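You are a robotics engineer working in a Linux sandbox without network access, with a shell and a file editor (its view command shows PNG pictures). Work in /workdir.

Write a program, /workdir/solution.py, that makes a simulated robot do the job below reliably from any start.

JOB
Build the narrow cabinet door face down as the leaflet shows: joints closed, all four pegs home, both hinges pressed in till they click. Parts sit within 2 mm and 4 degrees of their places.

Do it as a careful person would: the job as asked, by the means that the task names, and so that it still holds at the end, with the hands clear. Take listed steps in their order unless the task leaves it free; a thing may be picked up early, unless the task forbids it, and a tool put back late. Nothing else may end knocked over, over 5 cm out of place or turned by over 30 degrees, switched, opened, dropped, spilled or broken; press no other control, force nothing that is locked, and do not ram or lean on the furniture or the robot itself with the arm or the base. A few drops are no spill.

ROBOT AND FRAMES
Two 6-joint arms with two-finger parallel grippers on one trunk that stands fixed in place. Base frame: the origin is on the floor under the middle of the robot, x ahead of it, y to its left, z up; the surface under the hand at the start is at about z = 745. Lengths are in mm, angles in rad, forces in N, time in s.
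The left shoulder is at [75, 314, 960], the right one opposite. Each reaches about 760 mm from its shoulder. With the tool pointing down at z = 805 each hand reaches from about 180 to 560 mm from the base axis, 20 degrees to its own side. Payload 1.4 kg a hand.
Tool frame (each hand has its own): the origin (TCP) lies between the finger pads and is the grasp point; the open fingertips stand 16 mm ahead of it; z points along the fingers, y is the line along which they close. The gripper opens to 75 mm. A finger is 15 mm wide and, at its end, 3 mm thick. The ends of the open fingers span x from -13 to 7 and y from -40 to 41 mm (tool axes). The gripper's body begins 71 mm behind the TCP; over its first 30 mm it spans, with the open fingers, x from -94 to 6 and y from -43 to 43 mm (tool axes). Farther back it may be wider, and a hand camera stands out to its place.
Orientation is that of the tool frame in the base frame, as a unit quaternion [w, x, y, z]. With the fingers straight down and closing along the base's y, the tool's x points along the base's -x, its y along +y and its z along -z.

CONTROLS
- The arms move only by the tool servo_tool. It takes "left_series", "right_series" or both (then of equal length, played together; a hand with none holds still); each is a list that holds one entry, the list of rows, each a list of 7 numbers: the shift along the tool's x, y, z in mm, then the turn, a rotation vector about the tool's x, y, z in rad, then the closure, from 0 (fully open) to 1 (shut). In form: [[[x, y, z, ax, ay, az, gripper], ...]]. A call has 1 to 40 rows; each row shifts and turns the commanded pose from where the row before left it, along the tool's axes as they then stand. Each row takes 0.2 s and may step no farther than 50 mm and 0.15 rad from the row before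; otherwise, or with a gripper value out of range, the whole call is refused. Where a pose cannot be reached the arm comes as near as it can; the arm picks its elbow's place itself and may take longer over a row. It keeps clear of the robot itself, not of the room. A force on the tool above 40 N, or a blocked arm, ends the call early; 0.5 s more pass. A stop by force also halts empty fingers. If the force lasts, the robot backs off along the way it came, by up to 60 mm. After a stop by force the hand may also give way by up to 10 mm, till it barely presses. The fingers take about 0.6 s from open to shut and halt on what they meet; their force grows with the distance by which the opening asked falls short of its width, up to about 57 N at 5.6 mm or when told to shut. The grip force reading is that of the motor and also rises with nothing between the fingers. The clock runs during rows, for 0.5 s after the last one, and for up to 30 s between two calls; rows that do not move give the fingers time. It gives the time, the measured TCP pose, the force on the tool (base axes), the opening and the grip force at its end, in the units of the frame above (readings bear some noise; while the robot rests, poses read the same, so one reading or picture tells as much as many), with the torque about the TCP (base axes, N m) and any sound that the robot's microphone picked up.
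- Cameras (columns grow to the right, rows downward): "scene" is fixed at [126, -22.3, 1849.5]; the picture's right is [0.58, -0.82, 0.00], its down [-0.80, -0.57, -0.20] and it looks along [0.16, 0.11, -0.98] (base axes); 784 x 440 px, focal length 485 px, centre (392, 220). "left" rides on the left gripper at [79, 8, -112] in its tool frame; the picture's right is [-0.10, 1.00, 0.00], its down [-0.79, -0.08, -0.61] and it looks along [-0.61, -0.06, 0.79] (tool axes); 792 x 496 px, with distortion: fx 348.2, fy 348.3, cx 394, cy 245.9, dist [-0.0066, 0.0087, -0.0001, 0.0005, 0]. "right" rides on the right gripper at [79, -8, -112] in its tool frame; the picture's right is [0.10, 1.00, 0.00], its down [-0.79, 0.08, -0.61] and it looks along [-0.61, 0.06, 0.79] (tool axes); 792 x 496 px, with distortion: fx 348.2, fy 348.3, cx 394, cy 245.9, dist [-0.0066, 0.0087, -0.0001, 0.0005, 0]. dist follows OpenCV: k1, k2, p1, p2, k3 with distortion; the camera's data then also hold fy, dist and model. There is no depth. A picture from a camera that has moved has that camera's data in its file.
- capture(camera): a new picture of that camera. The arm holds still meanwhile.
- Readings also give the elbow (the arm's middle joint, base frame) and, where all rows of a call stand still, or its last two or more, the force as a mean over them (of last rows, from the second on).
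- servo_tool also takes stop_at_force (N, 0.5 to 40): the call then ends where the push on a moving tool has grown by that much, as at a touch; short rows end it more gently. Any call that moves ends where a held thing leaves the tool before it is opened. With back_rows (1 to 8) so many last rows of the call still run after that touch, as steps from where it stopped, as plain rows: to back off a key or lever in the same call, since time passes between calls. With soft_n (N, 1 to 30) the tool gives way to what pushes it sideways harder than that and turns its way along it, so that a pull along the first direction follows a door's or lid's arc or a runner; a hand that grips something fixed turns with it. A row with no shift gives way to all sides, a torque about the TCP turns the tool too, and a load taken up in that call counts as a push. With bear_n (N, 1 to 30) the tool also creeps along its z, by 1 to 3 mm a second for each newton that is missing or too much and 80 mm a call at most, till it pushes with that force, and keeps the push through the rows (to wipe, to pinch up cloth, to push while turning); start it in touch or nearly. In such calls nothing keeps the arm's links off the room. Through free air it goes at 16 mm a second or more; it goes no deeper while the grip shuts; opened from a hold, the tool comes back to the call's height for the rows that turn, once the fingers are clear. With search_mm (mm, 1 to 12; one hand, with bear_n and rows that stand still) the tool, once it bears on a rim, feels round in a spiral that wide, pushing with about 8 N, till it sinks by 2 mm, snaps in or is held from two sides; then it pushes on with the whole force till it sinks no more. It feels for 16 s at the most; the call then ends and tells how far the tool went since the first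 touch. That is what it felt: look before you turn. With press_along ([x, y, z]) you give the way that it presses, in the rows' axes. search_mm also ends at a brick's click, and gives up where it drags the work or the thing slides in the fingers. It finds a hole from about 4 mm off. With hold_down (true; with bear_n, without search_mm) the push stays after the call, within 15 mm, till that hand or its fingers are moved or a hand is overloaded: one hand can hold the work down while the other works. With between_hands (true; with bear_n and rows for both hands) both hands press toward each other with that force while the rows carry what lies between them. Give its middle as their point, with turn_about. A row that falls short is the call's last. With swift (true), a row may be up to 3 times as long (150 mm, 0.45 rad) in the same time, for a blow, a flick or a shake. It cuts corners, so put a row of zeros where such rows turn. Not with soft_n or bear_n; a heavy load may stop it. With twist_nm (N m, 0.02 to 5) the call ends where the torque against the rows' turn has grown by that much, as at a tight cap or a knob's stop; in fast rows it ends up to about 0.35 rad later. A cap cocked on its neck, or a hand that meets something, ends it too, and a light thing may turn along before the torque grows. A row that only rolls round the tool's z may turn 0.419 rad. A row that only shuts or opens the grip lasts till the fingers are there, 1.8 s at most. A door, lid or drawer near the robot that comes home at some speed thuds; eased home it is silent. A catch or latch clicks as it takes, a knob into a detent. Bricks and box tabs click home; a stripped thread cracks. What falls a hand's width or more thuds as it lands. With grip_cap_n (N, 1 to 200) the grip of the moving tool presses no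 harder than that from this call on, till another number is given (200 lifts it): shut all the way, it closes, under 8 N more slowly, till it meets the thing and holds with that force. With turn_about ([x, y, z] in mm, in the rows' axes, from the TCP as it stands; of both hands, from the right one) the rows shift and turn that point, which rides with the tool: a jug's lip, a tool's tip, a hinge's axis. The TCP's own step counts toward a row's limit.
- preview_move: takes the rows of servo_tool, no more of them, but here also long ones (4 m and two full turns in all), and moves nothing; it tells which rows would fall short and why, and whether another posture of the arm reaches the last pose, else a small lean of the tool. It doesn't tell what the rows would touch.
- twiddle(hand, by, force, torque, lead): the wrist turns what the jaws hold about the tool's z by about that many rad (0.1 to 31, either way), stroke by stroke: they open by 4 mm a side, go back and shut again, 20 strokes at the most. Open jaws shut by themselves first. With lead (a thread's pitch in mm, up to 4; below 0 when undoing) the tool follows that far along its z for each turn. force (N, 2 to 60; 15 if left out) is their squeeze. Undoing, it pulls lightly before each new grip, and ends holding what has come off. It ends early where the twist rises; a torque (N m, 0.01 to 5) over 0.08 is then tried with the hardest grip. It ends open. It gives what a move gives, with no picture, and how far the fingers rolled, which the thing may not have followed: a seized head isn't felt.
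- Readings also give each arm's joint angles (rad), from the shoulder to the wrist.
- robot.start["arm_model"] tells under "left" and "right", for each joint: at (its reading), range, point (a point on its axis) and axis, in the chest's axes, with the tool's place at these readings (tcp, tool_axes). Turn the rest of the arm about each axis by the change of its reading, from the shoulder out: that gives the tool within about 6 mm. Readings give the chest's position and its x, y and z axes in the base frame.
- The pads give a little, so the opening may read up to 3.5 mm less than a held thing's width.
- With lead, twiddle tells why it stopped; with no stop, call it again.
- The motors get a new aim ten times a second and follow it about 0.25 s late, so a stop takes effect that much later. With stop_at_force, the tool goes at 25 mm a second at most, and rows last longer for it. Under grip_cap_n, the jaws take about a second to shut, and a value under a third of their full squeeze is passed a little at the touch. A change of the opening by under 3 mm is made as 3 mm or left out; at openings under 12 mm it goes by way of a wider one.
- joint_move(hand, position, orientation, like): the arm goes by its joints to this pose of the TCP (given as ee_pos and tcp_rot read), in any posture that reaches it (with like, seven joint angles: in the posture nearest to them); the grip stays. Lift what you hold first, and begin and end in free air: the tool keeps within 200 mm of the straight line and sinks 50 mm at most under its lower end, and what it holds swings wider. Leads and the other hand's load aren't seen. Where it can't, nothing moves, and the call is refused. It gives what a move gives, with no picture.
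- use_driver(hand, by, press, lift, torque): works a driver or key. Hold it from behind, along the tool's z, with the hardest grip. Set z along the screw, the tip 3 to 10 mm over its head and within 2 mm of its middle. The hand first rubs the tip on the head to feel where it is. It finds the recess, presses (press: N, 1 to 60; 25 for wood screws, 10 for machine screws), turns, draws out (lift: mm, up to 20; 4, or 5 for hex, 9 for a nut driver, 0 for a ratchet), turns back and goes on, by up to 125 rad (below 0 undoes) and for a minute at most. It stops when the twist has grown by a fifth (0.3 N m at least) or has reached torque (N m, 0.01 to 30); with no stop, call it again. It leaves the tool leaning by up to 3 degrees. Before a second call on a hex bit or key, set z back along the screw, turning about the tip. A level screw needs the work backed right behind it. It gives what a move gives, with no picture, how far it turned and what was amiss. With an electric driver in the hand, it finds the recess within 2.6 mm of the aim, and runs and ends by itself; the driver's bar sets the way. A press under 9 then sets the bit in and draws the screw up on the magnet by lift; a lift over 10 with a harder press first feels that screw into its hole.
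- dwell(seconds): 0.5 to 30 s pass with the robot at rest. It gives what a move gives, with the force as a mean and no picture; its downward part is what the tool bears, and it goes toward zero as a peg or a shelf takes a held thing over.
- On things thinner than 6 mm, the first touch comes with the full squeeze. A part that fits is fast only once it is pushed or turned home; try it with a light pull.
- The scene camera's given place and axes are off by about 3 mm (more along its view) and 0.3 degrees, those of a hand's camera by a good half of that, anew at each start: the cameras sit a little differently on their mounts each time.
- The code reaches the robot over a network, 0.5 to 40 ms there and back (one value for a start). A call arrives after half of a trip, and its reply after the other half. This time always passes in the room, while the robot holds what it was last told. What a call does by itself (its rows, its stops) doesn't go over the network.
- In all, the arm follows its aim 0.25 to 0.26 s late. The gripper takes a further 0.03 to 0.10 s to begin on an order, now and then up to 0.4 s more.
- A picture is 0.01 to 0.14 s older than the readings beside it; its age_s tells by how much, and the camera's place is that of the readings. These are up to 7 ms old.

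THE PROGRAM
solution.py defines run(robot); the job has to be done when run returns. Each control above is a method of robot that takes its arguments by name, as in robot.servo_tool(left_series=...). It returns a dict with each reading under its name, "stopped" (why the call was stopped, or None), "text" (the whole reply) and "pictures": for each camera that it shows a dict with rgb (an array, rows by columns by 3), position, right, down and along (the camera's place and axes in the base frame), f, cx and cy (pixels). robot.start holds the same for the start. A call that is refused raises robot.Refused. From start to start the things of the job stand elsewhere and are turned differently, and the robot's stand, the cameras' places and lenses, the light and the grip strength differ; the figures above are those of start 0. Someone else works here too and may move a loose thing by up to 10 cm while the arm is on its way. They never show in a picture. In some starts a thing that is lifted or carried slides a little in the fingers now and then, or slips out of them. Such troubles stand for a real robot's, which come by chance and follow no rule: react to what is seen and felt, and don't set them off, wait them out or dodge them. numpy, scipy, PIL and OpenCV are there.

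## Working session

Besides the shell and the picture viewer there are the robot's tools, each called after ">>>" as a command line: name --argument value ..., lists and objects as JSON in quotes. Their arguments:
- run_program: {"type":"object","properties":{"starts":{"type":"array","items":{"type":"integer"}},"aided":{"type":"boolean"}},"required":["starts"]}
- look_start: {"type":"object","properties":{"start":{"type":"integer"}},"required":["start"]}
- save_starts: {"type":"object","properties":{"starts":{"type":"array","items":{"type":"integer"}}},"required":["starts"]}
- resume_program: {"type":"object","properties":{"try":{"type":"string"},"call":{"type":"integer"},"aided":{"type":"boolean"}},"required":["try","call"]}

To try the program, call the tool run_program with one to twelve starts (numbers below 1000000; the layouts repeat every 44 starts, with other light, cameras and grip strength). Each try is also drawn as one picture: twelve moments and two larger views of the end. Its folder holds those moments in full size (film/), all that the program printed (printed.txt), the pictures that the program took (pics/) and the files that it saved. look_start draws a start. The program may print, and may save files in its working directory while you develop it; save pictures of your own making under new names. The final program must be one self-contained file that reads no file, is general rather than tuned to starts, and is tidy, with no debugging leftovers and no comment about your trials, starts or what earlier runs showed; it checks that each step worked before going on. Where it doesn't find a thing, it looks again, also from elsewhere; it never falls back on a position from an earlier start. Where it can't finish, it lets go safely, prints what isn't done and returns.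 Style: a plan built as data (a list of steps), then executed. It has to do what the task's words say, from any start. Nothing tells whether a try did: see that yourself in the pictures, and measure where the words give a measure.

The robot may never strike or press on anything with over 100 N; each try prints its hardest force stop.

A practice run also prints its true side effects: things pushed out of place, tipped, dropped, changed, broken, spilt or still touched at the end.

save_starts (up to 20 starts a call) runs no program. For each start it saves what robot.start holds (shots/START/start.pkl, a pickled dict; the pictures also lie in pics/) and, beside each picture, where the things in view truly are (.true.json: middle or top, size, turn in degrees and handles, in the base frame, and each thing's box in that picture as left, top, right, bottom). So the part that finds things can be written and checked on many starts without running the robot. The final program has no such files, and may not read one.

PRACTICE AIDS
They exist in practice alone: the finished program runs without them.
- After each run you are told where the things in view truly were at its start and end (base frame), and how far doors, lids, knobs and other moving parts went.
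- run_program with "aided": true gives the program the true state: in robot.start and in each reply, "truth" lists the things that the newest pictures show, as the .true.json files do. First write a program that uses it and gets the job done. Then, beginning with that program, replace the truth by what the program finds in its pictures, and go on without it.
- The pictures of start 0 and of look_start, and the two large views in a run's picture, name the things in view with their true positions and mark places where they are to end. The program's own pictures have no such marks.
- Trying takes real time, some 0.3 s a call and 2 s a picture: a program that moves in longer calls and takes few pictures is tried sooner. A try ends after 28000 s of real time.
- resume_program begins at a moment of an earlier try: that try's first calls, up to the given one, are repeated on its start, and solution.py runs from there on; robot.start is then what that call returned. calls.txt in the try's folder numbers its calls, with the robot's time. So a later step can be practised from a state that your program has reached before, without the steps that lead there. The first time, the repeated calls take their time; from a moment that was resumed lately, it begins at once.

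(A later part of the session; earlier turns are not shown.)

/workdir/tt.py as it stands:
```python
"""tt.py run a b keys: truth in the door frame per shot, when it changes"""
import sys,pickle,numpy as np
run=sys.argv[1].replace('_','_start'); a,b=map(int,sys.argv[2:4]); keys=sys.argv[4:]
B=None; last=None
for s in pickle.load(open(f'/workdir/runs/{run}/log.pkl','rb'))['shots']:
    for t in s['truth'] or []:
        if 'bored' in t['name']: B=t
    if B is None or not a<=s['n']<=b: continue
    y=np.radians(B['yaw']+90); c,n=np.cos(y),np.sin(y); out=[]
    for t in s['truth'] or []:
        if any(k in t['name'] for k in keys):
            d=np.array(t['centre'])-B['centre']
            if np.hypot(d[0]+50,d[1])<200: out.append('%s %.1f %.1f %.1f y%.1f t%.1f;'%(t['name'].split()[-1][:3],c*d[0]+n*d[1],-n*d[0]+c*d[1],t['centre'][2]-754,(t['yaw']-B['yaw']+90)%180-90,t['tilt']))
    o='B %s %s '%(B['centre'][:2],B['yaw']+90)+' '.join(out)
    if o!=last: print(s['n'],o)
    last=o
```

```bash
cd /workdir; awk -F'[][]' '$2>=296 && $2<=417' runs/032_start38/notes.txt | grep -v ckpt | cut -c1-175; python3 tt.py 032_38 310 417 plain rail | cut -c1-200
```

```text
[296] shove 20.30 1.00 [ 20.3  -2.4  -2.   -0.9  -0.4 -11. ] [-0.01 -1.4  -0.86] [ 3.52 -0.16 -4.54]
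[297] shove 15.23 1.00 [15.2  3.8 -0.  12.2 -0.8  6.8] [-0.01 -1.4  -0.86] [ 2.33  0.55 -2.22]
[298] shove 6.87 0.60 [ 6.9  3.4 -1.1 12.9 13.1  9.9] [-0.   -0.7  -0.43] [ 2.09  0.98 -1.15]
[299] shove 5.41 0.60 [ 5.4  0.6 -0.8  8.4 10.9  1.8] [-0.   -0.18 -0.59] [ 2.29  1.51 -1.88]
[300] shove 0.54 0.60 [ 0.5 -0.1 -1.1 -0.4  7.3  3.2] [-0.   -0.09 -0.3 ] [ 2.46  1.37 -1.91]
[301] shove -0.57 0.60 [-0.6 -1.1 -1.6 -0.9  9.7  1.2] [-0.   -0.09 -0.3 ] [ 2.16  1.56 -2.31]
[305] door pan [-51.    1.9  -0. ] 180.0; rai [-50.1 123.9  -0.1] -0.2; rai [ -50.5 -124.    -0.1] 179.6; stile [ 6.3 -0.5  0. ]
[305] TRUTH boredsti [565, -42, 763] y0 t0; plainsti [582, 343, 763] y264 t0; doorrai [515, 82, 763] y0 t0; doorrai [515, -166, 763] y180 t0; doorpan [514, -40, 760] y180 t0;
[305] PASSED panel
[305] STEP plain stile 1 193.38
[305] fetch plain stile left 2.49 True [ 18.06 386.77   1.41] 3.85 grip [-0.   -4.69 20.15] [ 0.    0.34 -0.94]
[314] took plain stile left True 51.90 [-0.4   0.04 -0.46 -0.22 -0.01 -0.09]
[319] tips [array([-102.09,  124.06,   -0.07]), array([-102.51, -123.6 ,   -0.08])]
[332] shove 14.26 0.00 [14.3 -0.7 -2.2  2.3 -0.1 -0.2] [0. 0. 0.] [ 0.42 -1.29 -3.13]
[333] shove 14.36 0.00 [14.4  1.4 -2.1  0.6  5.   3.8] [-0.   -0.09 -0.33] [ 2.09 -2.43  0.84]
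[334] shove 13.70 0.00 [13.7  1.4 -1.5  1.9  5.3  2.8] [ 0.    0.13 -0.65] [ 0.17 -0.16 -2.99]
[335] shove 13.59 0.00 [13.6  1.7 -2.1  3.5  7.2  5.4] [ 0.    0.36 -0.87] [ 1.69 -0.61 -1.75]
[336] shove 14.55 0.00 [14.6  0.8 -1.3  3.2 -0.8  2.8] [ 0.    0.63 -1.18] [ 1.96 -0.84 -0.22]
[337] shove 14.40 0.00 [14.4  0.4 -1.7  0.6 -0.4  2.3] [ 0.    0.76 -1.38] [ 0.28  1.44 -5.66]
[338] shove 13.37 0.00 [13.4  0.  -1.5 -1.2 -1.3  3.8] [ 0.    0.76 -1.38] [ 2.74 -1.25 -0.6 ]
[339] shove 13.23 1.00 [13.2  0.2 -2.  -3.7 -3.4  6.1] [ 0.    0.76 -1.38] [ 2.95 -1.55 -0.97]
[340] shove 4.53 0.60 [  4.5  -4.9  -0.7 -12.1  18.2  -8.9] [ 0.    0.76 -1.38] [ 2.32 -1.18  0.27]
[341] shove 3.11 0.60 [  3.1  -3.8  -1.4 -11.7  -1.5 -12.2] [ 0.    0.38 -0.69] [ 3.4  -1.55  0.11]
[342] shove 3.22 0.60 [  3.2  -3.7  -1.9 -11.6  -2.6  -9.9] [-0.   -0.19 -0.89] [ 2.08 -2.4  -1.19]
[343] shove 3.03 0.60 [  3.   -2.5  -1.9 -10.7  -0.9 -10.2] [-0.   -0.75 -1.18] [-0.1  -1.62 -5.68]
[344] shove 3.78 0.60 [  3.8  -2.9  -1.4 -11.1  -3.7 -10. ] [-0.01 -1.12 -1.47] [ 0.61 -2.26 -5.8 ]
[345] shove 4.54 1.81 [ 4.5 -2.3 -1.2 -7.8 -8.  -9.1] [-0.01 -1.12 -1.47] [ 4.7  -3.66 -1.94]
[346] shove 3.78 3.44 [  3.8  -1.9  -1.1  -5.3 -12.9 -10.4] [-0.01 -1.12 -1.47] [ 5.79 -3.41 -2.24]
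[347] shove 3.76 5.65 [  3.8  -1.6  -1.4  -7.5 -10.7 -10. ] [-0.01 -1.12 -1.47] [ 7.12 -3.36 -1.07]
[349] door pla [-119.7    1.2    1.5] -179.3; pan [-51.    1.8  -0. ] 180.0; rai [-50.2 123.8  -0.1] -0.2; rai [ -50.6 -124.1   -0.1] 179.6; stile [7.1 0.6 0. ]
[356] shove 14.60 0.00 [14.6 -0.3 -1.8 -1.2 -1.4 -0.7] [0. 0. 0.] [ 1.25  0.42 -2.83]
[357] shove 14.58 0.00 [14.6  0.  -2.  -0.1 -1.7 -0.5] [-0.   -0.03 -0.28] [ 0.62  0.94 -3.78]
[358] shove 14.55 0.00 [14.5  0.1 -2.1  0.  -1.6 -0.5] [ 0.   -0.01 -0.58] [ 0.37  1.42 -4.6 ]
[359] shove 15.17 0.00 [15.2  0.8 -2.1 -0.6 -0.8  1.6] [ 0.    0.01 -0.9 ] [ 0.83  0.69 -5.14]
[360] shove 15.59 0.00 [15.6  0.3 -1.6 -1.6 -2.2  1.4] [ 0.    0.14 -1.21] [ 0.2   0.87 -6.81]
[361] shove 14.28 0.00 [14.3 -1.  -1.1  1.2  4.4  0.2] [ 0.    0.2  -1.46] [-2.    2.39  0.17]
[362] shove 15.36 0.00 [15.4  1.7 -1.6  1.  -6.5  0.8] [ 0.    0.06 -1.63] [ 2.19 -2.08 -0.17]
[363] shove 14.69 1.00 [14.7  0.9 -1.8 -0.5 -6.6 -1.6] [ 0.    0.06 -1.63] [ 0.72  0.42 -3.83]
[364] shove 14.92 2.35 [14.9  1.  -1.4 -1.1 -5.7  0.8] [ 0.    0.06 -1.63] [ 2.1   0.14 -4.57]
[365] shove 8.24 1.41 [ 8.2  1.2 -0.8  1.4 21.3  5.1] [ 0.    0.06 -1.63] [ 1.66  0.63 -3.88]
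[366] shove 5.77 1.41 [ 5.8  1.6 -1.6  4.3 -1.9  3.1] [ 0.    0.03 -0.82] [ 4.35 -2.24 -0.06]
[367] shove 5.90 1.41 [ 5.9  1.  -1.   0.9 -2.6  4.3] [ 0.    0.27 -1.06] [ 2.24  0.3  -2.96]
[368] shove 5.03 1.41 [ 5.  -0.3 -0.6  0.8  0.1  1.4] [ 0.    0.43 -1.2 ] [0.3  1.9  1.36]
[369] shove 5.36 2.90 [ 5.4 -0.2 -2.5 -3.8 -4.3  2.2] [ 0.    0.22 -0.6 ] [ 5.21 -1.27  1.55]
[370] shove 5.78 2.90 [ 5.8 -0.4 -1.7 -0.2  1.   2.2] [ 0.    0.19 -0.98] [0.67 3.04 1.44]
[371] shove 5.76 2.90 [ 5.8 -0.5 -0.9  1.3  3.5  4.1] [ 0.    0.14 -1.23] [ 2.81  1.05 -4.15]
[372] shove 6.15 4.92 [ 6.1 -0.8 -1.1 -4.3 -2.6  3.9] [ 0.    0.07 -0.61] [ 6.25 -2.01  1.23]
[374] door pla [-121.6    2.6    1.7] -180.0; pan [-51.    1.9  -0. ] 180.0; rai [-50.1 123.9  -0.1] -0.1; rai [ -50.5 -124.    -0.1] 179.6; stile [ 6.4 -0.4  0. ]
[381] shove 15.47 0.00 [15.5 -0.7 -0.3 -2.7  3.7  0.4] [0. 0. 0.] [ 1.26 -1.1   0.58]
[382] shove 16.24 1.00 [16.2  1.  -2.5  1.7 -6.2  7.4] [0. 0. 0.] [ 2.04 -1.76  1.42]
[383] shove 11.62 1.00 [11.6  0.2 -1.9  2.7 23.4 -1.7] [ 0.    0.16 -0.37] [-2.55  2.21  2.32]
[384] shove 9.81 1.00 [ 9.8 -1.2 -1.1  1.3 10.7  1.4] [ 0.    0.21 -0.65] [ 2.92 -1.96  1.4 ]
[385] shove 10.17 1.00 [10.2 -1.1 -1.   2.4  8.8  0.7] [ 0.    0.04 -0.81] [ 2.27 -1.76  1.22]
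[386] shove 9.85 1.00 [ 9.8 -1.  -1.3  2.9  9.4 -0.4] [-0.   -0.12 -0.96] [ 2.46 -1.87  0.99]
[387] shove 8.91 1.00 [ 8.9  0.  -0.3  4.3  9.7 -0.4] [-0.   -0.26 -1.16] [ 2.64 -1.79  0.88]
[388] shove 5.18 1.00 [ 5.2  1.5 -1.3  7.7 14.2  7.9] [-0.   -0.13 -0.58] [ 2.18 -1.53  1.59]
[389] shove 4.78 1.00 [ 4.8  0.  -1.   5.5 10.   1.9] [ 0.    0.1  -0.77] [ 2.37 -1.93  1.42]
[390] shove 5.33 2.35 [ 5.3  0.9 -1.1  1.5  0.3  5.7] [ 0.    0.05 -0.38] [ 3.19 -2.01  1.56]
[391] shove 4.58 2.35 [ 4.6  1.4 -1.4  3.1  4.8  5.1] [ 0.    0.19 -0.55] [ 2.02  1.53 -5.14]
[392] shove 5.06 2.35 [ 5.1  1.1 -0.5  2.7  4.5  7.3] [ 0.    0.4  -0.76] [ 3.81 -0.74 -2.45]
[393] shove 4.30 4.17 [ 4.3 -0.2 -1.5 -4.4  0.2  4.6] [ 0.    0.2  -0.38] [ 4.82 -1.79  1.47]
[395] door pla [-120.2   -0.9    1. ] 179.7; pan [-51.    1.9  -0. ] 180.0; rai [-50.1 123.9  -0.1] -0.1; rai [ -50.5 -124.    -0.1] 179.6; stile [ 6.5 -0.5  0. ]
[402] shove 14.02 0.00 [14.   1.2 -1.1  5.3  5.9 -1.4] [0. 0. 0.] [ 1.33  0.14 -0.97]
[403] shove 15.96 0.00 [16.  -0.7 -1.8 -3.8 -1.   2.6] [ 0.    0.19 -0.17] [ 2.17 -1.53  0.67]
[404] shove 14.60 0.00 [14.6  0.2 -1.2  0.8  4.6  3.7] [ 0.    0.1  -0.44] [-0.97  1.15 -5.19]
[405] shove 15.26 1.00 [15.3  0.  -0.7 -0.5 -5.3  1.1] [ 0.    0.1  -0.44] [ 1.82 -2.16  1.19]
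[406] shove 9.35 0.60 [ 9.4  1.7 -1.9  3.  17.5  3.5] [ 0.    0.05 -0.22] [ 1.47 -0.3   1.5 ]
[407] shove 9.28 0.60 [ 9.3 -0.  -1.1 -0.   8.9  2.5] [ 0.    0.32 -0.5 ] [ 2.69 -1.83  1.48]
[408] shove 5.32 0.36 [ 5.3 -1.3 -1.4  0.6  6.9 -0.4] [ 0.    0.16 -0.25] [ 2.94 -1.57  1.78]
[409] shove 5.72 0.36 [ 5.7 -0.3 -1.1  2.5 -0.   4.1] [-0.   -0.03 -0.47] [ 2.79 -1.5   1.51]
[410] shove 4.50 0.36 [ 4.5  0.4 -0.6 -2.2  1.3  4.1] [-0.   -0.03 -0.47] [ 2.57 -1.86  1.46]
[411] shove 4.01 1.49 [ 4.   0.6 -0.9  0.9 -1.7  3.1] [-0.   -0.01 -0.23] [ 2.49 -2.13  1.72]
[412] shove -1.47 0.89 [-1.5 -1.3 -2.  -4.2 12.  -1.7] [-0.   -0.01 -0.12] [ 2.73 -1.28  1.86]
[414] door pla [-114.3    3.4    2.1] -179.8; pan [-50.9   2.   -0. ] 180.0; rai [-50.1 124.   -0.1] -0.1; rai [ -50.4 -123.9   -0.1] 179.6; stile [ 5.7 -1.2  0. ]
[417] door pla [-113.8    4.4   -0. ] -179.8; pan [-49.7   2.   -0. ] -179.9; rai [-49.6 124.   -0.1] -0.1; rai [ -49.7 -123.9   -0.1] 179.7; stile [ 5.8 -1.3  0. ]
[417] push right 70 [ 0.57  0.   -0.82] [-14.89   0.    20.8 ]
311 B [565.0, -42.0] 0.0 rai -50.0 124.0 9.0 y0.0 t0.0; rai -50.0 -124.0 9.0 y0.0 t0.0;
318 B [565.0, -42.0] 0.0 sti -133.0 -2.0 27.0 y0.0 t2.0; rai -50.0 124.0 9.0 y0.0 t0.0; rai -50.0 -124.0 9.0 y0.0 t0.0;
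325 B [565.0, -42.0] 0.0 sti -131.0 0.0 11.0 y0.0 t2.0; rai -50.0 124.0 9.0 y0.0 t0.0; rai -50.0 -124.0 9.0 y0.0 t0.0;
349 B [565.0, -42.0] 0.0 sti -120.0 0.0 10.0 y1.0 t2.0; rai -51.0 123.0 9.0 y2.0 t0.0; rai -50.0 -124.0 9.0 y0.0 t0.0;
374 B [565.0, -42.0] 0.0 sti -121.0 1.0 10.0 y0.0 t1.0; rai -50.0 123.0 10.0 y1.0 t1.0; rai -50.0 -123.0 9.0 y-2.0 t0.0;
395 B [565.0, -42.0] 0.0 sti -120.0 -2.0 10.0 y0.0 t0.0; rai -51.0 123.0 10.0 y2.0 t0.0; rai -50.0 -123.0 9.0 y-1.0 t0.0;
414 B [565.0, -42.0] 0.0 sti -114.0 2.0 11.0 y0.0 t0.0; rai -51.0 125.0 10.0 y-1.0 t1.0; rai -50.0 -123.0 10.0 y-1.0 t1.0;
417 B [565.0, -42.0] 0.0 sti -114.0 2.0 9.0 y0.0 t0.0; rai -51.0 125.0 9.0 y-2.0 t0.0; rai -50.0 -123.0 9.0 y-2.0 t0.0;
```

```bash
cd /workdir; ls; wc -l src/*; cat src/p5_arm.py
```

```text
__pycache__
build.py
cfg.py
dev.py
devrun.py
ed.py
jl.py
kin.py
mk_hinge.py
mont.py
multi.py
nt.sh
off.py
old
pics
replay.py
runs
shapes.py
shots
show.py
solution.py
src
start0
stops.py
stub.py
t.py
t2.py
t_cap.py
t_close.py
t_dims.py
t_fing.py
t_flip.py
t_force.py
t_fric.py
t_fric2.py
t_fric3.py
t_fric4.py
t_groove.py
t_hinge.py
t_margin.py
t_n3.py
t_noise.py
t_noise2.py
t_peg.py
t_peg2.py
t_peg3.py
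t_plan.py
t_push.py
t_survey.py
tr.py
truth.py
tt.py
two.sh
v
vis.py
      0 src/__pycache__
    168 src/p1_geometry.py
    176 src/p2_shapes.py
    183 src/p3_vision.py
    142 src/p4_chart.py
    242 src/p5_arm.py
    443 src/p6_shop.py
     54 src/p7_parts.py
    330 src/p8_hands.py
    443 src/p9_job.py
   2181 total
from p4_chart import *
# ---------------------------------------------------------------- driving one arm

LEADS = np.array([(-0.9, 6.1), (-3.1, 21.6), (-2.5, 14.4), (0.3, 13.2), (0, 14.8), (-0.7, 13.5)]) / 1000
LEADS_PER_LOAD = np.array([(0, 0), (-7.9, 20.3), (-5.3, 6.6), (-3, 6), (0, 0), (0, 0)]) / 1000
LEAD_SPREAD = np.array([variances(0.003, 0.002)] * 6)
SCATTER = np.array([0.0015, 0.003, 0.004, 0.002, 0.0013, 0.002])
SUBSETS = [np.array(bits, bool) for bits in itertools.product((0, 1), repeat=6)]


class Arm:
    """Moves a soft arm by its joints' aims, which are set ahead of the goal by the friction and by the force wanted."""

    def __init__(self, robot, hand, chart):
        self.robot, self.hand, self.chart = robot, hand, chart
        self.reply = robot.start
        self.q = read_joints(self.reply, hand)
        self.aim, self.strain = self.q.copy(), np.zeros(6)
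        self.learnt, self.unsure = np.zeros((6, 2)), LEAD_SPREAD.copy()
        self.closure, self.load, self.hold, self.width = 0.0, None, np.eye(4), 0.0
        self.in_step, self.heard = True, ''

    def leads(self, q):
        """Each joint's bias and friction: it comes to rest behind its aim by the one, plus or minus the other."""
        bias, friction = (LEADS + LEADS_PER_LOAD * loads(self.hand, q)[:, None] + self.learnt).T
        return bias, np.maximum(friction, 0.003)

    @property
    def effort(self):
        """Which way each joint was last driven against its friction, and how far it is strained beyond that."""
        bias, friction = self.leads(self.q)
        lead = self.aim - self.q - bias
        way = np.clip((lead - self.strain) / friction, -1, 1)
        return np.array([way, lead - friction * way])

    @property
    def give(self):
        """How far the true joints lie from their readings by play and flex."""
        errors = self.chart.errors[self.hand]
        return (np.array([errors[PLAY], errors[FLEX]]) * self.effort).sum(0)

    @property
    def tool(self):
        return self.chart.tool(self.hand, self.q, self.effort)

    @property
    def opening(self):
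        return self.reply[self.hand + '_opening']

    @property
    def holds(self):
        """Whether the fingers stand as far apart as they did on the load."""
        return self.load is not None and self.opening > self.width - 2.5

    @property
    def clicked(self):
        return 'snap' in self.heard or 'click' in self.heard

    @property
    def force(self):
        """What the tool presses with."""
        return -np.array(self.reply.get(self.hand + '_mean force', self.reply[self.hand + '_ft_force']))

    def presses(self, times=1.0):
        """Whether the force is so many times more than friction and a load can account for."""
        return abs(self.force[2]) > 3.5 * times or np.linalg.norm(self.force[:2]) > 5.5 * times

    def joints(self, T, margin=0.06):
        """The joints for the true tool pose T, or None where that leaves too little room to press and correct."""
        q = self.chart.joints(self.hand, T)
        if q is None or q[2] < 0.5 or (q < JOINT_LOW + margin).any() or (q > JOINT_HIGH - margin).any():
            return None
        return q

    def take_in(self, reply):
        q = read_joints(reply, self.hand)
        self.chart.travelled(self.hand, np.linalg.norm(q - self.q))
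        self.reply, self.q = reply, q
        self.heard += str(reply.get('heard') or '')
        if self.load:
            self.load.T = self.tool @ self.hold

    def send(self, aims, rest=2, pace=35.0, **options):
        """Plays the aims as rows; returns whether all of them ran."""
        rows, here = [], forward(self.hand, self.aim)
        for aim in aims:
            start, aim = self.aim, np.clip(aim, JOINT_LOW + 0.005, JOINT_HIGH - 0.005)
            move = gap(here, forward(self.hand, aim))
            count = int(max(np.linalg.norm(move[:3]) / pace, np.linalg.norm(move[3:]) / 0.11, abs(aim - start).max() / 0.15)) + 1
            for k in range(1, count + 1):
                there = forward(self.hand, start + (aim - start) * k / count)
                step = inv(here) @ there
                rows.append([*map(float, step[:3, 3]), *map(float, rotvec(step)), self.closure])
                here = there
            self.aim = aim
        rows += [[0.0] * 6 + [self.closure]] * rest
        for first in range(0, len(rows), 40):
            self.take_in(self.robot.servo_tool(**{self.hand + '_series': [rows[first:first + 40]]}, **options))
            if self.reply['stopped']:
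                self.lose_aim()
                return False
        return True

    def lose_aim(self):
        self.aim, self.in_step = self.q.copy(), False
        self.strain, self.learnt = np.zeros(6), np.zeros((6, 2))

    def resync(self):
        """Makes the commanded pose known again; the hand has to be in free air."""
        T = forward(self.hand, self.q)
        x, y, z, w = Rotation.from_matrix(T[:3, :3]).as_quat()
        aim = self.q.copy()
        try:
            self.take_in(self.robot.joint_move(hand=self.hand, position=T[:3, 3].tolist(), orientation=[w, x, y, z],
                                               like=self.reply[self.hand + '_joint angles']))
        except self.robot.Refused:
            return
        self.aim, self.in_step = aim, True
        self.strain, self.learnt = np.zeros(6), np.zeros((6, 2))

    def grip(self, opening, rest=4):
        self.closure = float(np.clip(1 - opening / 75, 0, 1))
        self.send([], rest)

    def strain_for(self, force, point):
        """How far the aims have to lead for the tool to press with force at a point of the tool frame."""
        return self.rates(point)[:3].T @ np.array(force, float) / 1000 / STIFFNESS

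    def follow(self, path, force=(0, 0, 0), point=(0, 0, 0), free=True, rest=2, pace=35.0):
        """Runs along a list of joint positions, pressing with force; in free air it learns the friction."""
        play, spring = self.chart.errors[self.hand][PLAY], 1 - self.chart.errors[self.hand][FLEX]
        before, last, way = self.q.copy(), self.q + self.give, np.zeros(6)
        old, aims, (bias, friction) = self.strain, [], self.leads(self.q)
        aim = self.q + bias + np.clip(self.aim - spring * old - self.q - bias, -friction, friction)
        self.strain = self.strain_for(force, point) + (self.strain_for(UP * self.load.weight, self.hold[:3, 3]) if self.load else 0)
        for k, q in enumerate(path):
            moves = abs(q - last) > 0.0012
            way, last = np.where(moves, np.sign(q - last), way), np.where(moves, q, last)
            bias, friction = self.leads(q)
            aim = np.where(moves, q + (friction - play) * way + bias, aim)
            aims.append(aim + spring * (old + (self.strain - old) * min(1, (k + 1) / min(len(path), 4))))
        if not self.send(aims, rest, pace):
            raise Setback('the %s arm was stopped: %s' % (self.hand, self.reply['stopped']))
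        trace(self, way, before, free)
        if free and self.presses(2.2):
            raise Setback('the %s hand has met something' % self.hand)
        if free and not self.presses():
            self.learn(way, self.q - before)

    def learn(self, way, moved):
        """A Kalman filter for each joint's bias and friction, fed with how far it has come to rest behind its aim."""
        kept = np.exp(-3 * np.linalg.norm(moved) - 0.08)
        self.learnt *= (kept if self.in_step else 1, kept)
        self.unsure = kept ** 2 * self.unsure + (1 - kept ** 2) * LEAD_SPREAD * (1 if self.in_step else 4, 1)
        bias, friction = self.leads(self.q)
        miss = np.clip(self.aim - self.strain - self.q - bias - friction * way, -0.015, 0.015)
        H = np.c_[np.ones(6), way] * ((way != 0) & ((abs(moved) > 0.002) | (miss * way > 0)))[:, None]
        PH = np.einsum('jab,jb->ja', self.unsure, H)
        gain = PH / ((PH * H).sum(1) + 0.003 ** 2)[:, None]
        self.unsure -= gain[:, :, None] * PH[:, None]
        self.learnt += gain * miss[:, None]

    def line(self, T, start=None, step=8.0):
        """The joint positions along the straight way to the true tool pose T."""
        start = self.tool if start is None else start
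        move = gap(start, T)
        count = int(max(np.linalg.norm(move[:3]) / step, np.linalg.norm(move[3:]) / (0.005 * step))) + 1
        path = [self.joints(nudge(start, move * k / count), 0.01) for k in range(1, count + 1)]
        if any(q is None for q in path):
            raise OutOfReach('the %s arm cannot reach that far' % self.hand)
        return path

    def straight(self, T, step=8.0, **how):
        self.follow(self.line(T, step=step), **how)

    def press(self, force, point):
        """Bears down with force from where the tool stands; a soft arm that does so may count as blocked."""
        try:
            self.follow([self.q + self.give] * 4, -UP * force, point, free=False, rest=3)
        except Setback:
            if 'left the tool' in self.reply['stopped']:
                raise

    def ease(self, way, back=0.6):
        """Stops pressing along way."""
        self.straight(at(*-back * way) @ self.tool, free=False, pace=12.0)
        self.unburden()

    def unburden(self):
        """Draws the aims back till the tool hardly presses, so that nothing jumps when it comes free."""
        for again in range(7):
            if not self.presses(1.3):
                return
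            if again:
                self.learnt[:, 0] -= 0.8 * self.strain_for(self.force, (0, 0, 0))
                self.in_step = False
            self.strain = np.zeros(6)
            self.send([self.q + self.leads(self.q)[0]], pace=12.0)

    def miss(self, T, point=(0, 0, 0)):
        tool = self.tool
        return np.r_[apply(T, point) - apply(tool, point), rotvec(T[:3, :3] @ tool[:3, :3].T)]

    def rates(self, point):
        """How a point of the tool moves with each joint."""
        return jacobian(self.hand, self.q + self.chart.errors[self.hand][OFFSETS], point)

    def fall(self, point):
        """How a point of the tool moves for each mm that the shoulder alone lowers it."""
        return self.rates(point)[:3, 1] / -self.rates(point)[2, 1]

    def stoop(self, drop, point):
        """Lowers a point of the tool gently by the shoulder alone, so that it stays on a known arc."""
        floor = apply(self.tool, point)[2] - min(drop, 10)
        for extra in (0, 2, 5):
            left = apply(self.tool, point)[2] - floor
            if left > 0.8 and not self.presses(1.3):
                self.follow([self.q + self.give + np.eye(6)[1] * (left + extra) / -self.rates(point)[2, 1]], free=False, pace=4.0)

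    def astray(self, T, tolerance, point, way=UP):
        """The miss in tolerances, and the weights that give it; the first two are taken across way."""
        weights = np.eye(6)
        weights[:2, 2] = -way[:2] / way[2]
        weights /= np.array(tolerance, float)[:, None]
        return weights @ self.miss(T, point), weights

    def settle(self, T, tolerance, point=(0, 0, 0), way=UP, tries=7, **how):
        """Corrects until a point of the tool is within tolerance of its place, by as few and as fine joints as will do."""
        for _ in range(tries):
            miss, weights = self.astray(T, tolerance, point, way)
            if abs(miss).max() <= 1:
                return True
            J = weights @ self.rates(point)
            options = []
            for used in SUBSETS[1:]:
                A = J[:, used]
                step = np.zeros(6)
                step[used] = np.linalg.solve(A.T @ A + 100 * np.eye(used.sum()), A.T @ miss)
                options.append((np.sum((miss - J @ step) ** 2) + 0.3 * np.sum((A * SCATTER[used]) ** 2), step))
            step = min(options, key=lambda option: option[0])[1]
            self.follow([self.q + self.give + step], point=point, pace=6.0, **how)
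        return abs(self.astray(T, tolerance, point, way)[0]).max() <= 1wc: src/__pycache__: Is a directory
```

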